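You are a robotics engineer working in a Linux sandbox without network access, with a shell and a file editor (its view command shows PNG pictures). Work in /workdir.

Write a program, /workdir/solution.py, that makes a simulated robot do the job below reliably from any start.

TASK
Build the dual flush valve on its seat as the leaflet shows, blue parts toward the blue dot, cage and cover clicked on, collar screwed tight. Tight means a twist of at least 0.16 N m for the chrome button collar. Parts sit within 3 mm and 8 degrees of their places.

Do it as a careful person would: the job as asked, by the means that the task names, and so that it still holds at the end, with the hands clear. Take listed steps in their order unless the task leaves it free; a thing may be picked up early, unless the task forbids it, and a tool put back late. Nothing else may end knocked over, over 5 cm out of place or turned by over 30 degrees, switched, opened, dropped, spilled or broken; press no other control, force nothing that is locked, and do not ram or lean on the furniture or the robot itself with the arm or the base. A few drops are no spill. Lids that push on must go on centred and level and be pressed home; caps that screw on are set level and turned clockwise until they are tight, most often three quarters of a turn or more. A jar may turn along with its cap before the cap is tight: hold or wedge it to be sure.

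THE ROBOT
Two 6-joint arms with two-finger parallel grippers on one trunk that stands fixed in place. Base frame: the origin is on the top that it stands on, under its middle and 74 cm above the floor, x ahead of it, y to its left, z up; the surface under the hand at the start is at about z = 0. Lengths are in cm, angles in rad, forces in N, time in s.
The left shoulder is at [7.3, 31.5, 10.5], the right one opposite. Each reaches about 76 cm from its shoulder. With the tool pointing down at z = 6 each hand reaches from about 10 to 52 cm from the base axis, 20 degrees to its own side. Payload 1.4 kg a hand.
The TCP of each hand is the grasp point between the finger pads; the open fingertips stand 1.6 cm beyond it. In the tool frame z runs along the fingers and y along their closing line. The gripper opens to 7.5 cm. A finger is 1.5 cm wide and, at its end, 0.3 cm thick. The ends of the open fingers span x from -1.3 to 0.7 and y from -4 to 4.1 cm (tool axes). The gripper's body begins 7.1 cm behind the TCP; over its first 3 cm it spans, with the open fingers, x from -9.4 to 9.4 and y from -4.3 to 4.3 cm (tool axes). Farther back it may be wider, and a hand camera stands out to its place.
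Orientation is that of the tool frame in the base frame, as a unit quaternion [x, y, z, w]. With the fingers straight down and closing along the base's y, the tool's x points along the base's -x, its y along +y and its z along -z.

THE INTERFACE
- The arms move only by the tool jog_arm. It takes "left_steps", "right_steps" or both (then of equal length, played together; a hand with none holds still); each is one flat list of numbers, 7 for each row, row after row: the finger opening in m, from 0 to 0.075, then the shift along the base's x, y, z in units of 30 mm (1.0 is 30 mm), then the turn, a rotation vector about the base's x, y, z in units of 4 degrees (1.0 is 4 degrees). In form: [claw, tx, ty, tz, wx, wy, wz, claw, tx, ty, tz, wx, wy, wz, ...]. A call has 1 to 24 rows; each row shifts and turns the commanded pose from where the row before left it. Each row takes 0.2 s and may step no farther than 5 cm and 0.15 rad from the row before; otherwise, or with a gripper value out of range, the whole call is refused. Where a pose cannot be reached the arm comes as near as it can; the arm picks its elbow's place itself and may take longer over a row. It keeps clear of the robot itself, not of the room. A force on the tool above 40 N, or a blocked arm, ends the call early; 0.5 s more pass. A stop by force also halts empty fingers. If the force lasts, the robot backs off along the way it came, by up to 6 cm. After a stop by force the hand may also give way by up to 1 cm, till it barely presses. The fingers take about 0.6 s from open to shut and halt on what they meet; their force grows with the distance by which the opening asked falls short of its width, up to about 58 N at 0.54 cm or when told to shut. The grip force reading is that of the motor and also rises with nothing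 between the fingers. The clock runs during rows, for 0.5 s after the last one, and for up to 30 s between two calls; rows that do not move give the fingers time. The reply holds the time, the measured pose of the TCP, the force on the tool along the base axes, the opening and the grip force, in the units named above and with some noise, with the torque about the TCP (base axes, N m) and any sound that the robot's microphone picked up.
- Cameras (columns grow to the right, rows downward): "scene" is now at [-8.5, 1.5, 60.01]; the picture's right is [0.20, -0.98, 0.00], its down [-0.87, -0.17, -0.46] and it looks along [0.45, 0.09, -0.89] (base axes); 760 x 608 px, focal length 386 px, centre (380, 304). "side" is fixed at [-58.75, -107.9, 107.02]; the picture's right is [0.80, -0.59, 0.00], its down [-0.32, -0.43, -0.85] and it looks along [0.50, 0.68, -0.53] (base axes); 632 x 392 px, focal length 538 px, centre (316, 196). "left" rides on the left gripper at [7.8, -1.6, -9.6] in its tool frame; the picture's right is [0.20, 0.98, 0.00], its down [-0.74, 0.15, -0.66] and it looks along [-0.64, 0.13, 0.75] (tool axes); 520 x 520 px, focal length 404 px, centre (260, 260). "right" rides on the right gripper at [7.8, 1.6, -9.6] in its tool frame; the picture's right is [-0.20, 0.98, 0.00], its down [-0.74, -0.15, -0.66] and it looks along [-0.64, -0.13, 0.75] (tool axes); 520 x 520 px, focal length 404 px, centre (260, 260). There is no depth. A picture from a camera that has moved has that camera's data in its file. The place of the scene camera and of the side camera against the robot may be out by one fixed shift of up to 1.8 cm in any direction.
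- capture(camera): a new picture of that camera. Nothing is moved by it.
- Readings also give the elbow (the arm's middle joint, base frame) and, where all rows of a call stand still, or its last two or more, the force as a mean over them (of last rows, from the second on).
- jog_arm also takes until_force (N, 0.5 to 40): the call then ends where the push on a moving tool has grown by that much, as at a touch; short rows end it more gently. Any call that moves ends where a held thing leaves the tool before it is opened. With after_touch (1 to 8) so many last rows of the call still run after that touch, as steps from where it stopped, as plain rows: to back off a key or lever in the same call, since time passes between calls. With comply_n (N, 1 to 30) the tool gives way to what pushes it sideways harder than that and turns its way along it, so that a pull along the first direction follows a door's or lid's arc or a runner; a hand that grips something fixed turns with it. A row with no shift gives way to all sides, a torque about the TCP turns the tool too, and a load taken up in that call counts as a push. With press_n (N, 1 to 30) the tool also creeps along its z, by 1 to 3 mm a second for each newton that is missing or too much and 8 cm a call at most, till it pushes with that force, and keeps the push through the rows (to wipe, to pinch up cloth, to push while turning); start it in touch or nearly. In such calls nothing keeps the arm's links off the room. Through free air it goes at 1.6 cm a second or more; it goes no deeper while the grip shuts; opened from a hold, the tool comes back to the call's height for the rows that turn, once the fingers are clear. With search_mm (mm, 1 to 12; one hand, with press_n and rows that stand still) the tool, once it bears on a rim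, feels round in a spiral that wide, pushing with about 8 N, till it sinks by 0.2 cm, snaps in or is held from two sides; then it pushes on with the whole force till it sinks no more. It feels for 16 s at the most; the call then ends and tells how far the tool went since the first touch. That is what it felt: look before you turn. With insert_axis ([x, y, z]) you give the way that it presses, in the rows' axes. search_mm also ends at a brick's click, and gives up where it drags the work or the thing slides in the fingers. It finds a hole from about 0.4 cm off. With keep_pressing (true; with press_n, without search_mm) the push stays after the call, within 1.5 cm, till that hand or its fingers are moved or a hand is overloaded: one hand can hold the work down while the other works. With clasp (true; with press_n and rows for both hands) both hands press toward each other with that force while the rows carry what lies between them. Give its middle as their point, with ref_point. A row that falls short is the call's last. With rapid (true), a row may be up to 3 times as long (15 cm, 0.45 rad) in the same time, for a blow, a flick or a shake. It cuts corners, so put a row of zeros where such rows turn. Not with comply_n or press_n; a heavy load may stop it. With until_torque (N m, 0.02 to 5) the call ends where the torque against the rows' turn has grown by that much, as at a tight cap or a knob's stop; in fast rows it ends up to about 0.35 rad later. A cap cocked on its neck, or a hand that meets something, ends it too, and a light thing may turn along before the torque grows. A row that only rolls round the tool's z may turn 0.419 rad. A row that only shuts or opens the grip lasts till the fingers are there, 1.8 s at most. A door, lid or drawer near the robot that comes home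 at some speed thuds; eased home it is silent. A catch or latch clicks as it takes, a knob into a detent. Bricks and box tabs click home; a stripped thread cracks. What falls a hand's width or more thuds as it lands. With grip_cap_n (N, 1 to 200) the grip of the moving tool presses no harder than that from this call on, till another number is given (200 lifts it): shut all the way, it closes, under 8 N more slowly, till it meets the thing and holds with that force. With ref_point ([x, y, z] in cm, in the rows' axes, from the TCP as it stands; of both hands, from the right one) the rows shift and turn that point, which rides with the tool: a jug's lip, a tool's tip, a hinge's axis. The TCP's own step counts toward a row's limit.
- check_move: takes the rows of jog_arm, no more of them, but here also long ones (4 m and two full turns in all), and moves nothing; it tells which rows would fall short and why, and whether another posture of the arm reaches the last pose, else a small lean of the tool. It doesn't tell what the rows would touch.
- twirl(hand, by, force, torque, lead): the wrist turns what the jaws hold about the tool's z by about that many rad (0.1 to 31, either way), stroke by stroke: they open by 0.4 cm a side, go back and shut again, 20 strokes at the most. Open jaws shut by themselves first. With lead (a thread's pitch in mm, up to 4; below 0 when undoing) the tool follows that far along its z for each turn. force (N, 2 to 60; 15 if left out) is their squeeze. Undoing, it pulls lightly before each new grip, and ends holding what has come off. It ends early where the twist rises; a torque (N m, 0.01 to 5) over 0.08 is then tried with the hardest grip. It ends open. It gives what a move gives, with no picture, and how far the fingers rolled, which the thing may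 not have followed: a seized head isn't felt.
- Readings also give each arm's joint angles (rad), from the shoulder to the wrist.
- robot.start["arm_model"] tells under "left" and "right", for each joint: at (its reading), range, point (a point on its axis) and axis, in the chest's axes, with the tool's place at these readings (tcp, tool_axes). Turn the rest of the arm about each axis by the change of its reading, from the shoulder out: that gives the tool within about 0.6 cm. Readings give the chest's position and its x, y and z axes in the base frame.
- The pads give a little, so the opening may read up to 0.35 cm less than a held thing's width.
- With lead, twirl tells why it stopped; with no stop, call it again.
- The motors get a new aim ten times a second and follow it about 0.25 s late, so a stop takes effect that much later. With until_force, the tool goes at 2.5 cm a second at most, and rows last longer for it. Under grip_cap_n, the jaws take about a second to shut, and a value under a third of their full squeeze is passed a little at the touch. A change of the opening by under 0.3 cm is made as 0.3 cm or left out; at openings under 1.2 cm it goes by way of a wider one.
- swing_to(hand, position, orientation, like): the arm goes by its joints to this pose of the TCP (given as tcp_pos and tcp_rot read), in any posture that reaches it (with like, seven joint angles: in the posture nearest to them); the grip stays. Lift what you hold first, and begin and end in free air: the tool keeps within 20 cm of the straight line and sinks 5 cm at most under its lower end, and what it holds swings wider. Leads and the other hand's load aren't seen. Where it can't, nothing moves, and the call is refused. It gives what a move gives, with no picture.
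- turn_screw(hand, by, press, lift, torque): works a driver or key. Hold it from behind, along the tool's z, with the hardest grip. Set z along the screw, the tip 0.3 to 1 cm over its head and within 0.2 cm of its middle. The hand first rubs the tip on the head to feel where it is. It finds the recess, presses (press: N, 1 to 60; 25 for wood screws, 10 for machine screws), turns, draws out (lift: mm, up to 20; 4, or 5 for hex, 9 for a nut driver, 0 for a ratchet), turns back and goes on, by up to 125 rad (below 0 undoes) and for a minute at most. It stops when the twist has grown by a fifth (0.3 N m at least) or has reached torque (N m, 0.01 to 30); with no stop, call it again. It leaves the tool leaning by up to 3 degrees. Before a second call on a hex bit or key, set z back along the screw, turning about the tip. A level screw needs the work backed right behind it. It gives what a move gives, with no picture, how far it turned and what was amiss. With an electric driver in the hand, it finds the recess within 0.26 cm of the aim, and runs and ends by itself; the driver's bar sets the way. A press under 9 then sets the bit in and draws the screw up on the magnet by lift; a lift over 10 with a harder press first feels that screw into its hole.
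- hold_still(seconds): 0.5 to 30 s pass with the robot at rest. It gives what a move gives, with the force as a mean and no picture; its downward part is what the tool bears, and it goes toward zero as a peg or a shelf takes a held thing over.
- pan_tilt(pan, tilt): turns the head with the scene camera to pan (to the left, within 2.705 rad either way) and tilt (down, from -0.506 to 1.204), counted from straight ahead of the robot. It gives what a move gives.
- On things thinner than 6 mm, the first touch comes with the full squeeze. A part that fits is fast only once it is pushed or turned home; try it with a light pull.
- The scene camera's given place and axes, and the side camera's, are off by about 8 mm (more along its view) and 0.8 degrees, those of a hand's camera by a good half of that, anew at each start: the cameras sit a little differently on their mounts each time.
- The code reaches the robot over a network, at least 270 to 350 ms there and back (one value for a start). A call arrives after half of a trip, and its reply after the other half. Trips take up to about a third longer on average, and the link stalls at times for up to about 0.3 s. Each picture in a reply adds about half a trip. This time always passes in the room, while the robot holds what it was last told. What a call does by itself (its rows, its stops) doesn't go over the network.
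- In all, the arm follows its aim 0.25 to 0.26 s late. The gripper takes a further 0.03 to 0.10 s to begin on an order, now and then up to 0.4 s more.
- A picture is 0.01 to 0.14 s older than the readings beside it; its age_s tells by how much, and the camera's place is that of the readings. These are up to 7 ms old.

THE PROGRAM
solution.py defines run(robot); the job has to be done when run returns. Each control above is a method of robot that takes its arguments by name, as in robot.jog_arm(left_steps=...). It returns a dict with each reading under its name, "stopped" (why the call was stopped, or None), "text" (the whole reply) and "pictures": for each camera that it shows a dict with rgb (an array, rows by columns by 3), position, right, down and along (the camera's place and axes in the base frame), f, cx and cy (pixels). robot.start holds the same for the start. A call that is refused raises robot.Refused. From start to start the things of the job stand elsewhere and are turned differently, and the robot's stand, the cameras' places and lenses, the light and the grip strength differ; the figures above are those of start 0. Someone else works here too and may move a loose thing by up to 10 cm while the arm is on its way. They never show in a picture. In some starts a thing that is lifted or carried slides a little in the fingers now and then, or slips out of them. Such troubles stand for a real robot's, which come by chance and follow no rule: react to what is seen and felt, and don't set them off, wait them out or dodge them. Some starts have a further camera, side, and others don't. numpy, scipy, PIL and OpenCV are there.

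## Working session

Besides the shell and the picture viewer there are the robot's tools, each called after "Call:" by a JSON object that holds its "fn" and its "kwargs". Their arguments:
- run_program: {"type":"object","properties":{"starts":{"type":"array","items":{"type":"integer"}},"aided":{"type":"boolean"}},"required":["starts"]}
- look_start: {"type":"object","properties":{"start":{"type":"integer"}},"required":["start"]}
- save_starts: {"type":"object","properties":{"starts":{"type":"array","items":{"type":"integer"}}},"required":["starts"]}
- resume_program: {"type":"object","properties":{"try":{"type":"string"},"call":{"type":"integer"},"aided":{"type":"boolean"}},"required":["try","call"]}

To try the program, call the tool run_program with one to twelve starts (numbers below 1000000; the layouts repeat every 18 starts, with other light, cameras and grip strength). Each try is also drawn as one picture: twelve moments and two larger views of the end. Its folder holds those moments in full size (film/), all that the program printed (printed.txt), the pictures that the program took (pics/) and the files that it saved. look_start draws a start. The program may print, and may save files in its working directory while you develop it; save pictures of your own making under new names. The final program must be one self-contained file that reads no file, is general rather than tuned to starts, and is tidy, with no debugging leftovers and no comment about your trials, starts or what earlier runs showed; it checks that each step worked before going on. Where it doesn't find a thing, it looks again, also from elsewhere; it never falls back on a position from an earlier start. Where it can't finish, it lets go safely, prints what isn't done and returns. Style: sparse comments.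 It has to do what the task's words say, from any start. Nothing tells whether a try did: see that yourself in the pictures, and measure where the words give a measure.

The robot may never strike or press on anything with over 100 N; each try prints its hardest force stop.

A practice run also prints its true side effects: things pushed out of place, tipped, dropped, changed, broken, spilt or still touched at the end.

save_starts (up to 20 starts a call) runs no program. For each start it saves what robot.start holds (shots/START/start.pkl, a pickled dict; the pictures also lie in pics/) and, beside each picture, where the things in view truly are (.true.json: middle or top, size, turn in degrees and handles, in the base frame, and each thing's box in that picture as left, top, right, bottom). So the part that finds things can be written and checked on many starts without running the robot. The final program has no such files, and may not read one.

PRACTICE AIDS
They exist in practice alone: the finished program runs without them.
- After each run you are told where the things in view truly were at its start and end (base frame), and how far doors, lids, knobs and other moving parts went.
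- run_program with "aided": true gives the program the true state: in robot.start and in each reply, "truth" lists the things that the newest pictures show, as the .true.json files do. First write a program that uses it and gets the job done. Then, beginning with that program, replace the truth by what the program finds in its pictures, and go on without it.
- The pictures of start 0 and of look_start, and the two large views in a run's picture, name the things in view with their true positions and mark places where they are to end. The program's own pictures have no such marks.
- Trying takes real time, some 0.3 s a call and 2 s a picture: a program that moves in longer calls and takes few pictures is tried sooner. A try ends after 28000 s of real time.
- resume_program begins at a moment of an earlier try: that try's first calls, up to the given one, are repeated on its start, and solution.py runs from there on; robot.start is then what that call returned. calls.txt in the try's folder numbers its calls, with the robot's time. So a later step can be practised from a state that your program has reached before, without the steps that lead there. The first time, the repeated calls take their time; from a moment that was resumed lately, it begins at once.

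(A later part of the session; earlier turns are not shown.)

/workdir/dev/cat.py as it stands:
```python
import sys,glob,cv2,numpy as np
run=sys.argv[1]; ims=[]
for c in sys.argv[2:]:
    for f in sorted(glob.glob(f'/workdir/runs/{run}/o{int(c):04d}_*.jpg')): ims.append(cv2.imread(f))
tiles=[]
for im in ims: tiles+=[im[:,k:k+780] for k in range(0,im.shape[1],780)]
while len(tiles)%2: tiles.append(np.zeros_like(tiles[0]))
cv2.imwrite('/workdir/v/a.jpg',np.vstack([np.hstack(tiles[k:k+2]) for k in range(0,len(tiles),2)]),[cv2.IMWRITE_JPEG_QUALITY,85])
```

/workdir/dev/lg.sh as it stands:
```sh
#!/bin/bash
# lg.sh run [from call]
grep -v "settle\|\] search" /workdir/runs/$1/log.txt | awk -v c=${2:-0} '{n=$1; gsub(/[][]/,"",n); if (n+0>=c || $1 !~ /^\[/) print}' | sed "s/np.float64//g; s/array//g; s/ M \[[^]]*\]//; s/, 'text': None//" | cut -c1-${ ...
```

```bash
cd /workdir && python3 dev/cat.py 053_start79 192 197; for s in 74 80 82 84; do echo == $s; dev/lg.sh 053_start$s $(grep "===== green button" runs/053_start$s/log.txt | head -1 | tr -d '[]' | cut -d' ' -f1) 170 | grep -v "reach {" | awk '/TROUBLE/{print; exit} {print}'; done
```

```text
== 74
[466] placed blue button own 0.60/69 0.65/33 base 0.67/94 0.49/53
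[466]   result blue button [0.1 -2.1 0.3mm 5.3 -2.1 0.0deg]
[466] ===== green button 944s
[466] plan green button right cost 0.6+8.7 tilt -15 tcp z 2.58 at [49.43 -8.48  0.  ]  [(([ 31., -49.]), (1.0))]
[469] inspect green button score 0.83 edges 0.89 72 moved [2.0 -1.2 4.0mm 0.4 0.0 -0.6deg] z 0.40
[473]   gripped {}  F [-2.18 -0.91  0.18] w 1.91
[477] SLIP green button 0.60 -> 0.63 [2.3 0.2 1.7mm 0.5 0.3 -0.7deg]
[480]   sink {'rows': 9, 'gone': 0.83} [0.4 -0.4 -8.3mm -0.1 -0.1 -0.0deg] F [ 0.   -0.37  2.77] w 1.91
[480]   set down {} [1.2 0.5 5.3mm -0.1 0.2 0.0deg] F [ 0.   -0.37  2.77] w 1.91
[483] plan green button right cost 2.3+2.2 tilt 30 tcp z 3.20 at [ 31.04 -48.95   0.  ]  []
[485] inspect green button score 0.59 edges 0.71 107 moved [-2.0 -0.7 3.8mm -0.7 0.5 -0.6deg] z 0.39
[489]   gripped {}  F [-0.13 -0.21  0.69] w 3.99
[495] held green button own 0.61/105 0.51/31 base 0.31/18 0.62/66 grip [-0.1 -0.1 0.3mm 0.1 0.2 0.2deg] local [0.3 -1.8 2.0mm 0.1 -0.0 -0.2deg]
[495]   hover green button [-0.1 9.8 12.7mm -1.2 -0.1 -0.9deg]
[499] held green button own 0.66/96 0.52/32 base 0.53/32 0.59/66 grip [0.1 0.0 -0.2mm 0.0 0.1 0.0deg] local [0.5 -1.3 1.5mm 0.4 -0.0 -0.3deg]
[499]   hover green button [0.3 -0.3 -0.7mm 0.2 -0.2 -0.3deg]
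[501] held green button own 0.66/97 0.52/32 base 0.51/32 0.59/66 grip [0.1 0.0 -0.1mm -0.1 0.1 -0.0deg] local [0.6 -1.3 1.5mm 0.4 -0.0 -0.3deg]
[501]   hover green button [0.2 -9.2 12.9mm 0.1 -0.2 -0.2deg]
[508] held green button own 0.62/96 0.55/30 base 0.34/21 0.60/66 grip [0.1 0.0 -0.1mm -0.1 0.0 -0.1deg] local [0.9 -2.3 2.2mm 0.5 0.2 -0.3deg]
[508]   hover green button [1.9 0.3 15.6mm -0.0 -0.4 0.3deg]
[513] held green button own 0.62/97 0.53/28 base 0.28/20 0.61/66 grip [0.0 0.0 -0.0mm -0.0 0.1 -0.0deg] local [0.7 -1.9 2.0mm 0.4 0.2 -0.5deg]
[513]   hover green button [1.7 2.0 15.2mm 0.6 -0.3 0.3deg]
[517] held green button own 0.64/95 0.51/27 base 0.35/22 0.61/66 grip [0.0 0.0 -0.0mm -0.0 0.0 -0.0deg] local [1.0 -1.7 1.8mm 0.2 0.2 -0.5deg]
[517]   hover green button [1.5 0.9 13.6mm 0.2 -0.2 -0.2deg]
[521] held green button own 0.64/95 0.51/30 base 0.31/22 0.62/66 grip [0.0 0.0 -0.0mm -0.0 0.0 0.0deg] local [1.1 -2.4 2.0mm 0.2 0.2 -0.5deg]
[521]   hover green button [1.1 1.3 13.9mm 0.0 -0.2 -0.1deg]
[525] held green button own 0.64/94 0.51/27 base 0.26/22 0.61/66 grip [-0.1 -0.0 0.1mm -0.0 0.0 0.0deg] local [0.4 -1.7 1.8mm 0.2 0.2 -0.3deg]
[525]   hover green button [2.5 1.0 14.0mm -0.0 -0.3 -0.1deg]
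[527] TROUBLE the green button cannot be lined up
== 80
[506] placed blue button own 0.60/79 0.68/43 base 0.67/169 0.58/54
[506]   result blue button [-1.3 -3.0 0.5mm 6.0 -0.3 3.1deg]
[506] ===== green button 973s
[506] plan green button right cost 2.7+9.0 tilt -30 tcp z 2.50 at [ 52.64 -17.2    0.  ]  [(([ 19., -11.]), (1.0))]
[509] inspect green button score 0.61 edges 0.77 106 moved [2.2 -7.1 3.8mm -0.5 0.1 -0.7deg] z 0.39
[513]   gripped {}  F [ 0.05 -0.25  0.75] w 4.05
[519]   sink {'rows': 9, 'gone': 1.07} [-0.2 2.8 -10.7mm 1.1 0.5 0.0deg] F [ 0.31 -0.2   2.38] w 4.05
[519]   set down {} [-1.9 1.0 1.4mm 0.5 0.9 -0.0deg] F [ 0.31 -0.2   2.38] w 4.05
[522] plan green button left cost 1.0+3.3 tilt 25 tcp z 3.21 at [ 18.36 -10.89   0.  ]  []
[527] inspect green button score 0.72 edges 0.78 87 moved [2.2 -1.1 4.1mm -0.6 0.1 -0.0deg] z 0.41
[531]   gripped {}  F [0.12 0.21 0.69] w 1.9
[538] held green button own 0.50/59 0.41/40 base 0.68/133 0.58/54 grip [0.2 -0.0 -0.3mm -0.2 0.2 -0.1deg] local [2.0 2.1 2.2mm -0.3 -0.1 0.2deg]
[538]   hover green button [-1.3 5.5 8.2mm 0.7 0.7 1.8deg]
[541] held green button own 0.46/62 0.32/30 base 0.67/138 0.56/54 grip [0.1 -0.1 -0.2mm -0.0 0.2 0.1deg] local [0.9 0.8 1.8mm -0.4 -0.2 -0.0deg]
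[541]   hover green button [2.0 1.2 -0.4mm 0.0 0.1 0.3deg]
[543] held green button own 0.46/63 0.33/31 base 0.68/141 0.57/54 grip [0.1 -0.0 -0.1mm -0.0 0.0 -0.0deg] local [1.6 1.4 1.8mm -0.4 -0.2 0.2deg]
[543]   hover green button [1.1 -8.3 13.1mm -0.0 0.1 0.4deg]
[547] held green button own 0.47/63 0.64/29 base 0.67/161 0.56/54 grip [0.0 -0.0 -0.0mm 0.1 -0.0 0.1deg] local [1.7 1.6 1.2mm -0.3 0.0 0.1deg]
[547]   hover green button [0.8 -0.3 1.0mm -0.7 -0.5 -0.2deg]
[554] held green button own 0.51/65 0.66/29 base 0.67/158 0.56/54 grip [-0.0 -0.0 0.0mm 0.1 -0.1 0.0deg] local [1.5 1.8 1.3mm -0.2 -0.1 0.2deg]
[554]   hover green button [0.2 0.2 -0.4mm -0.0 -0.3 -0.5deg]
[555]   sink {'rows': 4, 'gone': 0.47} [1.8 -2.5 -4.6mm -1.0 -0.6 -0.3deg] F [ 1.1  -2.1   2.86] w 1.9
[556]   sink {'rows': 4, 'gone': 0.15} [0.6 0.0 -1.5mm -3.8 -3.2 -0.4deg] F [-1.38 -1.09  6.93] w 1.9
[558] held green button own 0.41/67 0.54/29 base 0.61/161 0.52/54 grip [0.0 0.0 -0.0mm -0.0 -0.0 -0.0deg] local [2.0 2.1 0.3mm 0.0 0.0 0.3deg]
[558]   sunk {'height': 0.99, 'release': 0.9, 'askew': 0.68}  F [-1.38 -1.09  6.93] w 1.9
[562] held green button own 0.45/61 0.30/30 base 0.65/152 0.58/54 grip [0.4 0.0 -0.5mm -0.3 0.3 0.1deg] local [2.0 2.0 1.4mm -0.2 0.0 0.1deg]
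[562]   hover green button [-1.3 3.1 10.7mm -4.5 -3.9 -0.8deg]
[567] held green button own 0.50/65 0.42/28 base 0.65/156 0.57/54 grip [-0.0 -0.0 0.1mm 0.1 -0.1 -0.2deg] local [2.0 2.3 1.6mm -0.2 -0.1 0.3deg]
[567]   hover green button [-3.0 -0.1 6.4mm -0.1 1.2 -0.7deg]
[572] held green button own 0.53/65 0.39/29 base 0.62/153 0.55/54 grip [0.0 -0.0 -0.1mm 0.0 -0.0 0.0deg] local [1.6 2.3 1.5mm -0.1 -0.1 0.3deg]
[572]   hover green button [-4.1 1.9 5.9mm 0.9 1.9 -0.1deg]
[577] held green button own 0.51/65 0.41/29 base 0.65/155 0.55/54 grip [-0.1 -0.0 0.1mm 0.1 0.0 0.1deg] local [1.7 2.0 1.4mm -0.1 -0.0 0.2deg]
[577]   hover green button [-1.3 0.6 5.3mm 0.6 1.1 0.0deg]
[581] held green button own 0.50/65 0.39/29 base 0.64/154 0.57/54 grip [0.0 -0.0 -0.0mm 0.0 0.0 0.1deg] local [1.8 2.5 1.5mm -0.1 -0.1 0.3deg]
[581]   hover green button [-3.0 1.4 5.5mm 0.9 1.6 0.0deg]
[585] held green button own 0.53/65 0.41/29 base 0.66/154 0.55/54 grip [-0.0 0.0 0.0mm 0.0 -0.1 -0.2deg] local [1.6 2.3 1.6mm -0.2 -0.1 0.2deg]
[585]   hover green button [-1.9 1.7 5.5mm 0.8 1.2 0.2deg]
[587] TROUBLE the green button cannot be lined up
== 82
[474] placed blue button own 0.64/61 0.67/41 base 0.77/156 0.60/60
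[474]   result blue button [-0.9 -0.5 0.3mm 1.7 -0.6 0.7deg]
[474] ===== green button 894s
[474] plan green button right cost 1.0+4.2 tilt 30 tcp z 3.20 at [ 38.19 -19.99   0.  ]  []
[476] inspect green button score 0.73 edges 0.74 102 moved [-0.6 -5.8 2.1mm -0.4 -0.0 2.3deg] z 0.21
[480]   gripped {}  F [ 0.15 -0.3   0.52] w 1.88
[489] SLIP green button 0.31 -> 0.33 [4.8 0.0 -0.2mm -0.1 21.0 0.3deg]
[489] held green button own 0.28/29 0.41/16 base 0.77/101 0.63/61 grip [0.3 0.1 -0.3mm 0.1 0.3 -0.1deg] local [0.3 -3.0 0.9mm 0.5 -0.3 0.1deg]
[489]   hover green button [-7.3 9.3 6.0mm -0.9 21.6 -0.2deg]
[492] SLIP green button 0.27 -> 0.27 [-0.5 0.4 0.4mm -0.5 0.1 1.4deg]
[492] held green button own 0.35/31 0.30/17 base 0.74/37 0.66/61 grip [-0.3 0.6 -0.4mm -0.9 -0.5 1.7deg] local [1.4 -1.5 0.9mm 0.3 0.0 0.3deg]
[492]   hover green button [-0.3 -0.3 -2.0mm 2.9 -0.2 -0.9deg]
[494] SLIP green button 0.20 -> 0.27 [-4.5 -0.5 -2.2mm 0.4 -0.2 0.6deg]
[494] held green button own 0.43/27 0.35/15 base 0.73/38 0.65/61 grip [-0.2 0.0 -0.1mm 0.1 -0.3 0.5deg] local [1.6 -1.4 0.9mm 0.3 0.0 0.3deg]
[494]   hover green button [0.4 -9.6 16.7mm 3.5 -0.7 -1.9deg]
[498] held green button own 0.33/29 0.32/13 base 0.64/124 0.66/61 grip [-0.0 -0.0 0.2mm 0.0 0.3 0.6deg] local [1.3 -1.2 0.6mm 0.4 -0.1 -0.0deg]
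[498]   hover green button [0.8 0.1 1.4mm 1.1 -1.7 -1.3deg]
[504] SLIP green button 0.29 -> 0.31 [-0.4 0.0 0.2mm -0.2 0.0 0.6deg]
[504] held green button own 0.36/26 0.41/12 base 0.67/133 0.66/61 grip [-0.6 -0.0 -0.5mm 0.3 -2.2 0.2deg] local [1.4 -1.1 0.5mm 0.4 0.0 0.0deg]
[504]   hover green button [0.4 0.6 1.6mm 0.9 -2.5 -0.3deg]
[507] held green button own 0.34/30 0.35/12 base 0.63/136 0.66/61 grip [-0.6 -0.1 0.3mm 0.2 -0.4 0.0deg] local [1.0 -1.2 0.4mm 0.4 -0.1 0.0deg]
[507]   hover green button [0.7 0.0 0.6mm -0.1 2.1 0.3deg]
[521] held green button own 0.44/20 0.40/11 base 0.66/134 0.66/61 grip [-0.2 -0.0 0.2mm -0.0 0.1 0.1deg] local [1.2 -1.2 0.5mm 0.4 -0.0 0.1deg]
[521]   hover green button [-0.8 2.1 1.0mm 1.1 2.7 0.0deg]
[525] held green button own 0.30/30 0.39/12 base 0.66/134 0.68/61 grip [-0.1 -0.0 -0.4mm 0.1 -0.8 -0.3deg] local [1.1 -1.1 0.6mm 0.4 -0.0 0.1deg]
[525]   hover green button [0.7 -0.2 -0.4mm -0.4 -2.5 0.3deg]
[525] TROUBLE the green button sits badly in the fingers
== 84
[500] placed blue button own 0.63/74 0.63/44 base 0.72/150 0.54/57
[500]   result blue button [-0.3 -0.9 0.3mm 3.4 -1.3 0.9deg]
[500] ===== green button 896s
[500] plan green button left cost 1.1+3.9 tilt 30 tcp z 3.20 at [ 15.72 -14.23   0.  ]  []
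[504] inspect green button score 0.83 edges 0.82 87 moved [-2.9 -1.4 2.2mm 0.3 0.2 2.2deg] z 0.22
[508]   gripped {}  F [-0.17  0.41  0.35] w 1.92
[514] VIEW [0.3, 0.56] [-1.5 3.1 -1.4mm -0.4 0.4 -0.7deg]
[514] SLIP green button 0.23 -> 0.23 [-1.6 -0.1 2.6mm -0.4 -0.4 -1.5deg]
[514] held green button own 0.36/53 0.19/24 base 0.71/112 0.59/58 grip [-0.3 -0.1 0.4mm 0.2 0.0 0.1deg] local [1.6 -1.4 2.5mm 0.4 -0.4 0.6deg]
[514]   hover green button [-0.4 9.6 10.8mm -1.1 -0.1 0.6deg]
[517] SLIP green button 0.22 -> 0.22 [1.3 0.3 -1.7mm -1.2 0.3 -0.4deg]
[517] held green button own 0.31/59 0.17/21 base 0.70/150 0.59/58 grip [0.6 0.4 -1.0mm -1.4 0.1 0.1deg] local [1.7 -2.4 1.0mm 0.4 -0.4 0.6deg]
[517]   hover green button [-4.0 0.8 1.5mm 2.5 0.6 1.3deg]
[520] SLIP green button 0.24 -> 0.24 [0.2 0.5 -0.6mm -1.6 0.0 0.9deg]
[520] held green button own 0.32/62 0.27/19 base 0.69/157 0.61/58 grip [0.1 0.1 -0.2mm -0.4 0.1 0.1deg] local [1.8 -2.2 1.3mm 0.4 -0.3 0.5deg]
[520]   hover green button [-0.0 0.2 -3.5mm 3.0 0.2 0.2deg]
[522] SLIP green button 0.26 -> 0.26 [0.1 -0.0 -0.2mm -0.0 0.1 -0.2deg]
[522] held green button own 0.31/62 0.29/19 base 0.70/157 0.61/58 grip [0.0 -0.0 -0.0mm 0.0 0.1 0.0deg] local [1.8 -2.2 1.3mm 0.4 -0.4 0.6deg]
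[522]   hover green button [-0.4 -8.8 10.1mm 2.9 0.3 0.3deg]
[527] VIEW [0.29, 0.57] [-3.1 2.7 -0.4mm -0.5 0.4 -0.7deg]
[527] SLIP green button 0.25 -> 0.25 [-0.3 -0.3 0.6mm 0.9 -0.1 0.1deg]
[527] held green button own 0.31/64 0.27/21 base 0.71/161 0.60/58 grip [-0.2 -0.1 0.3mm 0.4 -0.1 0.1deg] local [3.2 -0.6 1.3mm 0.5 -0.3 0.7deg]
[527]   hover green button [-0.7 -2.3 0.1mm -1.0 -0.1 -0.9deg]
[531] VIEW [0.25, 0.57] [-3.1 2.6 -0.2mm -0.4 0.5 -0.7deg]
[531] SLIP green button 0.26 -> 0.26 [-0.4 -0.6 1.0mm 1.7 0.1 -1.2deg]
[531] held green button own 0.37/63 0.33/21 base 0.70/160 0.62/58 grip [-0.5 -0.2 0.8mm 0.8 -0.1 0.0deg] local [3.3 -0.6 1.4mm 0.3 -0.5 0.7deg]
[531]   hover green button [1.3 -0.7 -0.7mm -2.6 0.1 -0.3deg]
[539] VIEW [0.33, 0.58] [-2.9 2.5 -0.3mm -0.5 0.4 -0.8deg]
[539] SLIP green button 0.28 -> 0.28 [-0.0 -0.0 0.1mm 0.2 -0.0 -0.3deg]
[539] held green button own 0.37/61 0.39/19 base 0.72/159 0.63/58 grip [-0.1 -0.0 0.2mm 0.2 -0.0 0.1deg] local [3.0 -0.5 1.3mm 0.4 -0.3 0.7deg]
[539]   hover green button [0.5 -0.5 -0.2mm -0.5 -0.3 -0.1deg]
[540]   sink {'rows': 4, 'gone': 0.47} [1.7 -1.3 -4.7mm -1.0 -0.7 -0.0deg] F [ 0.66 -1.93  1.97] w 1.92
[541]   sink {'rows': 4, 'gone': 0.12} [0.3 0.4 -1.2mm -2.5 -2.0 -1.2deg] F [-1.75  0.21  6.92] w 1.92
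[543] SLIP green button 0.29 -> 0.29 [-0.4 0.1 0.4mm 0.2 -0.2 0.6deg]
[543] held green button own 0.38/64 0.34/21 base 0.71/160 0.59/58 grip [-0.4 -0.1 0.5mm 0.5 -0.1 0.5deg] local [3.2 -0.4 -0.7mm 0.5 -0.0 0.8deg]
[543]   sunk {'height': 0.95, 'release': 0.9, 'askew': 0.69}  F [-1.75  0.21  6.92] w 1.92
[547] VIEW [0.31, 0.54] [-3.0 3.3 0.2mm -0.5 0.4 -0.8deg]
[547] SLIP green button 0.27 -> 0.28 [0.5 0.2 -0.7mm -0.8 0.1 -0.5deg]
[547] held green button own 0.35/57 0.27/19 base 0.71/131 0.58/58 grip [0.9 0.1 -1.1mm -0.6 0.3 -0.3deg] local [3.1 -1.2 0.8mm 0.5 -0.4 0.8deg]
[547]   hover green button [3.9 -2.8 12.0mm -3.9 -3.2 -1.5deg]
[557] VIEW [0.33, 0.58] [-3.1 2.7 -0.4mm -0.4 0.4 -0.8deg]
[557] SLIP green button 0.29 -> 0.29 [-0.3 -0.0 0.4mm 0.1 -0.0 0.1deg]
[557] held green button own 0.38/64 0.37/19 base 0.71/157 0.62/58 grip [-0.4 -0.0 0.5mm 0.2 -0.0 -0.0deg] local [3.2 -0.6 1.3mm 0.4 -0.3 0.8deg]
[557]   hover green button [0.9 -1.1 -0.8mm -0.2 0.0 -0.0deg]
[564] VIEW [0.32, 0.58] [-2.9 2.5 -0.2mm -0.5 0.4 -0.8deg]
[564] held green button own 0.38/61 0.45/21 base 0.70/157 0.63/58 grip [0.1 -0.0 -0.1mm 0.0 0.0 -0.1deg] local [3.0 -0.3 1.3mm 0.4 -0.4 0.8deg]
[564]   hover green button [-0.0 -0.4 0.5mm -0.1 0.3 -0.1deg]
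[565]   sink {'rows': 4, 'gone': 0.55} [1.2 -1.4 -5.5mm -0.9 -0.7 -0.1deg] F [ 1.73 -3.87  2.96] w 1.92
[566]   sink {'rows': 2, 'gone': 0.58} [1.3 -1.7 -5.8mm -1.4 -0.9 -0.0deg] F [ 0.72 -3.59  4.68] w 1.92
[567]   sink {'rows': 4, 'gone': 0.09} [-0.9 -0.9 -0.9mm -3.4 -2.7 -0.2deg] F [-1.67 -0.42  7.  ] w 1.9
[569] SLIP green button 0.30 -> 0.30 [-0.0 0.1 0.4mm 0.2 -0.2 0.7deg]
[569] held green button own 0.40/66 0.32/21 base 0.71/160 0.61/58 grip [-0.0 -0.1 0.0mm 0.1 -0.0 -0.2deg] local [2.3 -0.9 -0.7mm 0.4 -0.0 0.4deg]
[569]   sunk {'height': 0.88, 'release': 0.9, 'askew': 0.67}  F [-1.67 -0.42  7.  ] w 1.9
[573] SLIP green button 0.29 -> 0.29 [-0.2 -0.1 0.4mm 0.2 0.1 -0.3deg]
[573] held green button own 0.36/53 0.28/23 base 0.72/128 0.63/58 grip [-0.1 0.0 0.1mm 0.1 -0.0 -0.0deg] local [1.8 -2.5 0.9mm 0.4 -0.4 0.5deg]
[573]   hover green button [-1.4 2.0 16.6mm -5.9 -4.1 -0.7deg]
[578] held green button own 0.38/61 0.48/22 base 0.69/158 0.59/58 grip [0.1 0.0 -0.1mm -0.1 0.2 0.1deg] local [3.2 -0.5 1.0mm 0.4 -0.3 0.7deg]
[578]   hover green button [-1.2 -1.6 -1.6mm 0.7 -0.5 -0.2deg]
[586] VIEW [0.32, 0.58] [-2.9 2.7 -0.2mm -0.4 0.5 -0.7deg]
[586] held green button own 0.40/59 0.47/21 base 0.71/158 0.61/58 grip [0.1 0.0 -0.1mm -0.1 0.1 0.0deg] local [3.0 -0.7 1.3mm 0.4 -0.4 0.7deg]
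[586]   hover green button [0.0 0.5 -1.2mm 0.2 0.9 0.0deg]
[587]   sink {'rows': 3, 'gone': 0.36} [1.1 -1.0 -3.6mm -0.7 -0.6 0.0deg] F [ 1.61 -3.92  2.95] w 1.92
[588]   sink {'rows': 2, 'gone': 0.43} [1.4 -1.3 -4.3mm -1.2 -0.8 -0.1deg] F [ 0.65 -3.32  4.01] w 1.92
[589]   sink {'rows': 4, 'gone': 0.05} [-1.2 -0.2 -0.5mm -4.5 -3.5 -0.8deg] F [-1.74 -1.13  6.96] w 1.92
[591] SLIP green button 0.30 -> 0.30 [-0.3 0.0 0.3mm 0.3 -0.0 0.9deg]
[591] held green button own 0.39/65 0.36/23 base 0.70/159 0.62/58 grip [0.0 -0.1 -0.1mm -0.0 -0.0 -0.3deg] local [2.5 -0.6 -0.7mm 0.5 -0.1 0.5deg]
[591]   sunk {'height': 0.9, 'release': 0.9, 'askew': 0.65}  F [-1.74 -1.13  6.96] w 1.92
[593] TROUBLE the green button does not go into its place
```

View /workdir/v/a.jpg

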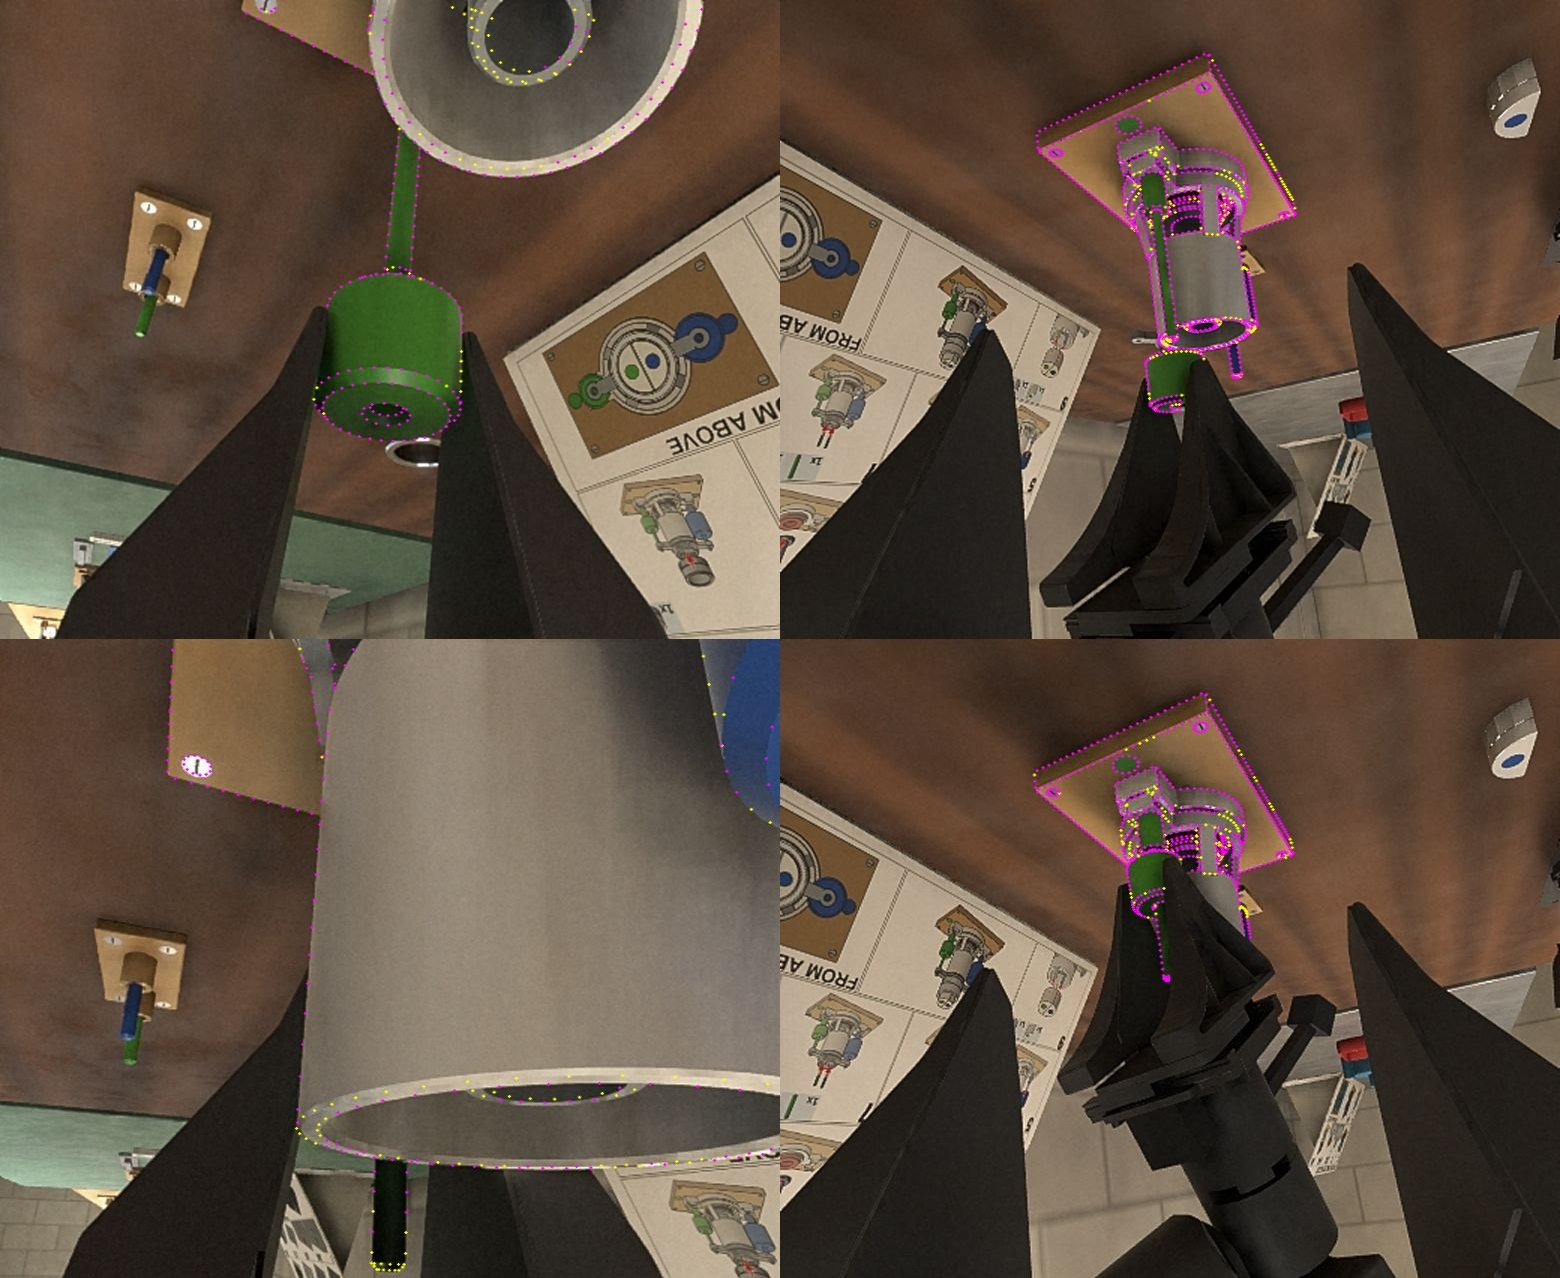

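```bash
cd /workdir && cat dev/t39.py; python3 dev/t39.py 049 050 052 053; awk '$1=="[505]",$1=="[512]"' runs/053_start74/log.txt | cut -c1-220; python3 dev/cat.py 053_start74 501 508; cp v/a.jpg v/b.jpg; python3 dev/cat.py 053_start84 539 543
```

```text
import glob,re,sys
for f in sorted(sum((glob.glob(f'/workdir/runs/{p}*/log.txt') for p in sys.argv[1:]),[])):
    L=open(f).read().split('\n'); on=False; out=[]
    for i,l in enumerate(L):
        if '===== green button' in l: on=True
        if on and 'sunk' in l:
            m=re.search(r"'height': (?:np.float64\()?([-\d.]+)\)?, 'release': ([-\d.]+), 'askew': (?:np.float64\()?([-\d.]+)\)?\}\s+F \[(.*?)\]",l)
            if not m: continue
            nxt=next((x for x in L[i+1:i+8] if 'result green' in x or 'hover' in x or 'TROUBLE' in x),'')
            out.append(f"h{m[1]} r{m[2]} a{m[3]} F[{' '.join(m[4].split())}] -> "+(nxt.split('button')[-1] if 'result' in nxt else 'retry'))
    if out: print(f.split('/')[3], ' | '.join(out))
050_start49 h1.01 r0.9 a0.45 F[-1.82 -1.88 7.34] -> retry | h1.03 r0.9 a0.38 F[-2.25 -2.16 7.45] -> retry | h1.11 r0.9 a0.27 F[-2.58 -2.72 7.52] -> retry | h0.96 r0.9 a0.06 F[0.19 1.73 6.14] ->  [0.0 0.5 0.2mm -3.0 -0.3 -0.3deg]
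050_start50 h0.77 r0.9 a0.2 F[1.41 -2.55 5.01] ->  [0.8 0.3 0.1mm -3.0 -1.7 -0.5deg]
050_start52 h0.99 r0.9 a0.34 F[-1.36 -2.12 7.2] ->  [4.6 2.5 3.9mm -12.6 -22.3 4.0deg] | h0.7 r0.75 a0.12 F[0.45 0.26 5.7] ->  [-0.5 -0.7 0.1mm -0.5 -0.6 -2.0deg]
050_start53 h0.73 r0.9 a0.21 F[1.35 -1.48 4.91] ->  [-0.2 -1.1 0.1mm -2.0 -0.6 -5.4deg]
050_start54 h0.78 r0.9 a0.25 F[0.19 -2.05 5.32] ->  [-0.1 -0.3 0.3mm -1.6 -0.4 -5.1deg]
050_start56 h0.7 r0.75 a0.09 F[1.35 -0.25 5.01] ->  [-0.3 -0.8 0.3mm -2.4 -0.1 -0.3deg]
050_start57 h0.53 r0.6 a0.2 F[-0.07 0.69 6.05] ->  [-0.4 0.2 -0.3mm -1.5 -0.1 1.2deg]
050_start58 h0.83 r0.9 a0.4 F[0.32 -2.63 4.51] ->  [0.3 -0.9 -0.1mm 0.6 0.7 -5.0deg]
050_start59 h0.98 r0.0 a0.26 F[1.19 -2. 3.72] ->  [-0.2 0.8 0.0mm -1.6 2.1 3.7deg]
050_start60 h0.79 r0.9 a0.31 F[0.25 -1.29 4.42] ->  [-1.7 0.9 0.2mm -3.8 -3.5 -0.8deg]
050_start61 h0.39 r0.3 a0.11 F[1.23 0.02 4.89] ->  [0.7 -0.8 0.7mm -3.4 2.4 1.7deg]
052_start62 h0.74 r0.9 a0.3 F[1.43 -2.71 4.41] ->  [-1.2 1.0 -0.2mm -4.3 -3.3 0.9deg]
052_start63 h0.59 r0.75 a0.16 F[0.53 0.36 4.99] ->  [0.0 -1.7 -0.2mm -2.4 0.1 -0.7deg]
052_start64 h0.89 r0.9 a0.24 F[0.8 1.04 5.63] ->  [-0.1 0.2 0.1mm -1.1 -0.1 -1.8deg]
052_start65 h0.73 r0.9 a0.19 F[1.44 -0.69 4.71] ->  [-0.4 0.7 0.4mm -0.9 0.6 0.5deg]
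052_start67 h0.49 r0.6 a0.16 F[0.76 0.82 5.14] ->  [0.8 0.4 0.2mm -2.4 1.5 0.5deg]
052_start68 h0.82 r0.9 a0.3 F[1.89 -2.65 4.47] ->  [-0.8 0.7 0.0mm -4.8 -3.9 -2.8deg]
052_start69 h0.78 r0.9 a0.17 F[1.43 -1.66 4.74] ->  [1.8 -0.1 0.2mm -2.8 5.1 4.7deg]
052_start70 h0.72 r0.75 a0.03 F[0.02 0.01 4.51] ->  [0.0 0.2 0.3mm -0.9 0.3 0.8deg]
052_start72 h0.73 r0.9 a0.27 F[1.06 -1.88 4.9] ->  [0.3 0.2 0.1mm -4.1 1.1 -3.7deg]
052_start73 h0.85 r0.9 a0.18 F[1.11 -0.33 4.7] ->  [-0.5 -1.7 0.1mm 0.5 -0.4 0.5deg]
053_start74 h0.27 r0.15 a0.1 F[2.2 -0.06 4.94] ->  [-0.7 -0.9 0.2mm 0.3 -0.5 -0.9deg]
053_start75 h0.72 r0.75 a0.08 F[1.08 0.31 6.05] ->  [0.8 0.9 0.8mm -2.0 3.8 3.3deg]
053_start76 h0.76 r0.9 a0.35 F[0.28 -2.66 4.51] ->  [0.5 -0.2 0.0mm -2.8 -0.2 -3.4deg]
053_start77 h0.63 r0.6 a0.13 F[0.77 -0.94 4.67] ->  [-0.9 -0.0 -0.0mm -0.4 -1.6 1.8deg]
053_start78 h0.85 r0.9 a0.29 F[1.19 -1.62 5.33] ->  [0.9 0.2 0.1mm -3.9 0.3 -1.0deg]
053_start80 h0.99 r0.9 a0.68 F[-1.38 -1.09 6.93] -> retry | h1.0 r0.9 a0.34 F[1.24 -1.29 3.06] ->  [-1.9 -0.1 0.4mm -4.2 -3.4 -4.0deg]
053_start81 h0.78 r0.9 a0.09 F[0.96 0.54 5.27] ->  [0.5 0.2 0.1mm -2.1 1.1 -0.5deg]
053_start82 h-0.04 r0.0 a0.0 F[1.38 -1.38 4.36] -> retry | h0.82 r0.9 a0.27 F[0.77 1.34 5.04] ->  [-1.1 0.2 0.7mm -0.4 2.0 -1.9deg]
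053_start83 h0.9 r0.9 a0.25 F[1.57 -0.72 4.29] ->  [0.2 -0.2 0.2mm 0.8 1.5 2.4deg]
053_start84 h0.95 r0.9 a0.69 F[-1.75 0.21 6.92] -> retry | h0.88 r0.9 a0.67 F[-1.67 -0.42 7.] -> retry | h0.9 r0.9 a0.65 F[-1.74 -1.13 6.96] -> retry | h0.28 r0.15 a0.06 F[1.8 0.28 5.66] ->  [-0.3 1.2 0.6mm -3.9 2.8 -1.4deg]
053_start85 h0.87 r0.9 a0.15 F[0.19 0.32 5.57] ->  [-0.2 -0.2 0.1mm -1.8 0.9 1.5deg]
[505]   settle {'q': array([-4.8, -3. , -8.4,  6.2,  3.8,  2.8])} [1.5 -2.0 3.1mm 0.0 -0.3 -0.5deg] F [ 1.9 -2.2  6.3] M [-0.01  0.04  0.07] w 3.99
[508] held green button own 0.62/96 0.55/30 base 0.34/21 0.60/66 grip [0.1 0.0 -0.1mm -0.1 0.0 -0.1deg] local [0.9 -2.3 2.2mm 0.5 0.2 -0.3deg]
[508]   hover green button [1.9 0.3 15.6mm -0.0 -0.4 0.3deg]
[509]   settle {'q': array([-3.9, -4.4, -6.5,  6.3,  1.5,  1. ])} [0.7 -1.7 3.1mm 0.1 -0.2 -0.3deg] F [ 0.8 -1.2  5. ] M [-0.04  0.06  0.03] w 3.99
[510]   settle {'q': array([-1.4, -5.1, -5. ,  0.4, -3.8, -4.8])} [0.6 0.5 3.5mm 0.5 -0.4 0.2deg] F [ 0.5 -1.8  5.7] M [0.   0.06 0.06] w 3.99
[513] held green button own 0.62/97 0.53/28 base 0.28/20 0.61/66 grip [0.0 0.0 -0.0mm -0.0 0.1 -0.0deg] local [0.7 -1.9 2.0mm 0.4 0.2 -0.5deg]
[513]   hover green button [1.7 2.0 15.2mm 0.6 -0.3 0.3deg]
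[514]   settle {'q': array([-3.4, -3.2, -7.1,  6.3,  0.4,  6.7])} [0.3 -1.3 2.9mm 0.1 0.0 -0.5deg] F [ 1.3 -1.8  8.7] M [0.   0.09 0.07] w 3.99
[517] held green button own 0.64/95 0.51/27 base 0.35/22 0.61/66 grip [0.0 0.0 -0.0mm -0.0 0.0 -0.0deg] local [1.0 -1.7 1.8mm 0.2 0.2 -0.5deg]
[517]   hover green button [1.5 0.9 13.6mm 0.2 -0.2 -0.2deg]
[518]   settle {'q': array([ -3.5,   0.3, -12.7,  13.7,   2.9,   3.8])} [0.2 -2.1 2.8mm -0.2 0.1 -0.4deg] F [ 1.7 -1.7  7. ] M [-0.06  0.07  0.07] w 3.99
[521] held green button own 0.64/95 0.51/30 base 0.31/22 0.62/66 grip [0.0 0.0 -0.0mm -0.0 0.0 0.0deg] local [1.1 -2.4 2.0mm 0.2 0.2 -0.5deg]
[521]   hover green button [1.1 1.3 13.9mm 0.0 -0.2 -0.1deg]
[522]   settle {'q': array([-2.1, -2.8, -8.6, 11.3,  2.9,  0.1])} [-0.2 -1.9 2.9mm -0.1 -0.1 -0.2deg] F [ 2.8 -1.9  8. ] M [-0.03  0.06  0.03] w 3.99
[525] held green button own 0.64/94 0.51/27 base 0.26/22 0.61/66 grip [-0.1 -0.0 0.1mm -0.0 0.0 0.0deg] local [0.4 -1.7 1.8mm 0.2 0.2 -0.3deg]
[525]   hover green button [2.5 1.0 14.0mm -0.0 -0.3 -0.1deg]
[526]   settle {'q': array([-0.5, -5.5, -5.8,  5.3,  2.1,  4.9])} [-0.3 -0.8 3.4mm 0.1 -0.2 -0.3deg] F [ 1.6 -1.3  7.5] M [-0.02  0.05  0.06] w 3.99
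[527] TROUBLE the green button cannot be lined up
[535]   sink {'rows': 9, 'gone': 1.11} [2.0 -0.8 -11.1mm -0.2 -0.7 -0.0deg] F [ 0.08 -0.08  2.81] M [0.01 0.08 0.01] w 3.99
[535]   set down {} [2.6 1.1 2.9mm -0.1 -0.5 0.0deg] F [ 0.08 -0.08  2.81] M [0.01 0.08 0.01] w 3.99
[549] placed blue button own 0.66/67 0.61/33 base 0.52/95 0.48/62
[549]   result blue button [0.3 -2.7 0.5mm 10.0 0.4 -0.8deg]
[549] plan green button right cost 2.3+2.2 tilt 30 tcp z 3.20 at [ 47.28 -40.64   0.  ]  []
[551] inspect green button score 0.57 edges 0.72 106 moved [-0.4 -1.4 3.4mm -0.7 0.2 0.2deg] z 0.35
[554]   reach {'crept': array([-0.,  0., -0.])} [1.6 -0.9 1.8mm -0.1 -0.0 -0.1deg] F [-2.3  1.5 -0.3] M [0.05 0.04 0.01] w 6.3
[555]   gripped {}  F [-1.74  0.57  0.03] M [-0.01  0.    0.03] w 3.99
[564] held green button own 0.61/110 0.39/28 base 0.22/20 0.61/66 grip [-0.0 -0.1 0.2mm 0.1 0.2 0.1deg] local [0.3 -1.6 2.0mm -0.1 -0.2 -0.3deg]
[564]   hover green button [3.5 12.1 15.8mm -0.3 -0.8 -0.7deg]
[565]   settle {'q': array([-5.7, 12.4, -6. ,  8.2, -7. , -8. ])} [0.9 -0.7 -2.9mm -0.2 0.7 0.2deg] F [2.7 0.9 1.5] M [-0.01  0.03  0.02] w 3.99
[567] held green button own 0.67/102 0.57/35 base 0.37/28 0.60/66 grip [-0.0 -0.0 0.0mm -0.0 0.1 0.0deg] local [0.5 -1.7 2.0mm 0.3 0.2 -0.2deg]
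[567]   hover green button [0.8 -1.1 -2.8mm -0.8 0.5 0.2deg]
[569] held green button own 0.68/102 0.57/35 base 0.37/28 0.61/66 grip [0.0 0.0 -0.0mm -0.0 0.1 0.0deg] local [0.6 -1.8 2.0mm 0.3 0.2 -0.1deg]
[569]   hover green button [0.7 -9.8 10.8mm -0.7 0.4 0.2deg]
[570]   settle {'q': array([-3.9, -0.2,  8.1, -3. , -1.7, -6.1])} [0.6 -1.3 -2.1mm -0.1 0.1 0.1deg] F [ 0.3 -0.2  1. ] M [-0.04  0.03  0.04] w 3.99
[571]   settle {'q': array([-4.3, -3.1, -8.6,  3.3, -0.6, -2.5])} [1.7 -0.7 3.6mm 0.3 -0.4 -0.1deg] F [ 0.7 -1.3  3.1] M [-0.03  0.02  0.06] w 3.99
[572]   settle {'q': array([-3.4, -3.1, -7.6,  2.2, -4.7, -2.4])} [1.0 0.2 3.5mm 0.5 -0.3 0.0deg] F [ 0.9 -0.3  5.3] M [-0.04  0.08  0.04] w 3.99
[573]   settle {'q': array([-4.2, -0.5, -9.8,  8.4, -4.1, -3.1])} [0.5 -0.8 2.8mm 0.2 -0.0 -0.0deg] F [ 0.2 -1.2  6.4] M [-0.03  0.06  0.02] w 3.99
[576] held green button own 0.65/100 0.54/29 base 0.33/18 0.60/66 grip [-0.1 -0.0 0.1mm -0.0 0.0 -0.0deg] local [0.4 -1.7 2.1mm -0.2 0.0 -0.4deg]
[576]   hover green button [2.2 0.4 14.8mm 0.4 0.1 0.3deg]
[577]   settle {'q': array([ 3.4,  6.3, 14.3, -8.6,  1.5,  4.1])} [-1.1 0.6 -6.2mm -0.5 0.6 -0.0deg] F [ 0.6 -0.3  1.1] M [-0.02  0.02  0.01] w 3.99
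[578]   settle {'q': array([-4.1, -4.7, -6.5,  5.3, -5.3, -3.1])} [0.2 -0.6 3.5mm 0.4 -0.2 0.0deg] F [-0.1 -1.5  3.8] M [-0.02  0.01  0.03] w 3.99
[579]   settle {'q': array([ 0.2, -3.9, -8.5,  5.5,  3.4, -4.6])} [0.6 -0.5 3.5mm 0.1 -0.6 0.2deg] F [ 0.7 -2.   3.9] M [0.   0.02 0.  ] w 3.99
[580]   settle {'q': array([-1.9, -4.7, -5.7,  7.6, -0. , -1.1])} [-0.4 -1.3 3.0mm 0.1 -0.2 -0.1deg] F [ 1.  -1.   4.9] M [-0.05  0.05  0.06] w 3.99
[581]   settle {'q': array([-0.1, -5.7, -4.7,  4.8,  0.5,  1.3])} [-0.6 -0.5 3.2mm 0.2 -0.2 -0.1deg] F [ 1.3 -2.1  4.6] M [-0.04  0.05  0.04] w 3.99
[582]   settle {'q': array([-2.9, -7.7,  1.4,  1.2,  0. ,  1.4])} [-0.1 -1.5 2.3mm 0.2 -0.2 -0.2deg] F [ 1.9 -1.8  7. ] M [-0.07  0.03  0.04] w 3.99
[585] held green button own 0.67/96 0.48/25 base 0.29/19 0.60/66 grip [0.0 -0.0 0.0mm -0.0 0.1 -0.0deg] local [0.9 -1.5 1.8mm -0.5 0.3 0.2deg]
[585]   hover green button [1.8 -0.7 10.3mm -2.4 -0.0 -0.9deg]
[586]   settle {'q': array([ 2.8, 11. , 13.5, -7.7, -1.6,  0.2])} [-1.0 1.0 -7.6mm -0.5 0.8 0.2deg] F [-0.4 -0.7 -0.4] M [0.   0.01 0.03] w 3.99
[587]   settle {'q': array([ 1.9,  2.2,  7.7, -3.6, -2.1, -7.2])} [-0.7 0.6 -2.8mm -0.1 0.1 0.5deg] F [ 1.  -0.2  1.3] M [-0.01 -0.02  0.03] w 3.99
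[588]   settle {'q': array([-2.8, -4.1, -6.9,  0.2,  3. ,  5.5])} [1.7 -0.6 3.5mm 0.3 -0.4 -0.5deg] F [ 2.3 -0.8  4.9] M [-0.03  0.06  0.03] w 3.99
[589]   settle {'q': array([-3. , -3.2, -7.8,  7. , -2.4,  4.9])} [-0.2 -0.8 3.2mm 0.2 0.1 -0.4deg] F [ 0.4 -2.2  5.8] M [-0.04  0.1   0.05] w 3.99
[592] held green button own 0.66/98 0.55/29 base 0.28/18 0.62/66 grip [-0.1 -0.0 0.1mm 0.0 -0.0 -0.0deg] local [0.9 -1.8 2.1mm -0.0 0.2 0.1deg]
[592]   hover green button [1.5 -0.6 13.2mm -0.7 0.1 -0.0deg]
[593]   settle {'q': array([ 2.6,  7.3, -0.8,  6.5, -0.7, -2.4])} [-1.6 0.1 -2.8mm -0.4 0.5 0.3deg] F [ 0.5 -0.6 -0.7] M [0.   0.01 0.03] w 3.99
[594]   settle {'q': array([ 1. ,  0.9, 10.6, -8.6,  0.1, -1.9])} [0.0 0.4 -3.1mm -0.1 0.1 0.1deg] F [ 0.1 -0.2  1. ] M [0.   0.06 0.01] w 3.99
[596] held green button own 0.68/102 0.49/20 base 0.37/21 0.61/66 grip [0.0 0.0 -0.0mm -0.1 0.1 -0.0deg] local [0.8 -1.5 1.5mm 0.6 0.3 0.0deg]
[596]   hover green button [0.1 -0.0 -2.6mm -0.8 0.1 0.4deg]
[597]   sink {'rows': 5, 'gone': 1.05} [0.9 0.8 -10.5mm 0.1 -0.1 -0.0deg] F [1.76 0.37 3.01] M [-0.06 -0.01  0.  ] w 4.03
[598]   sink {'rows': 2, 'gone': 1.08} [0.7 0.8 -10.8mm 0.3 -0.3 0.0deg] F [ 2.2  -0.06  4.94] M [-0.02 -0.01  0.03] w 4.03
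[600] held green button own 0.55/74 0.50/11 base 0.58/28 0.60/66 grip [0.1 0.0 -0.1mm -0.0 0.1 0.2deg] local [0.6 -1.6 1.2mm 0.8 0.2 -0.0deg]
[600]   sunk {'height': 0.27, 'release': 0.15, 'askew': 0.1}  F [ 2.2  -0.06  4.94] M [-0.02 -0.01  0.03] w 4.03
[605] placed green button own 0.57/76 0.66/31 base 0.62/66
[605]   result green button [-0.7 -0.9 0.2mm 0.3 -0.5 -0.9deg]
[607] placed blue button own 0.88/56 0.42/22 base 0.62/66
[607]   result blue button [0.2 -1.1 -0.3mm 2.6 1.5 1.4deg]
[611] end 1129s
```

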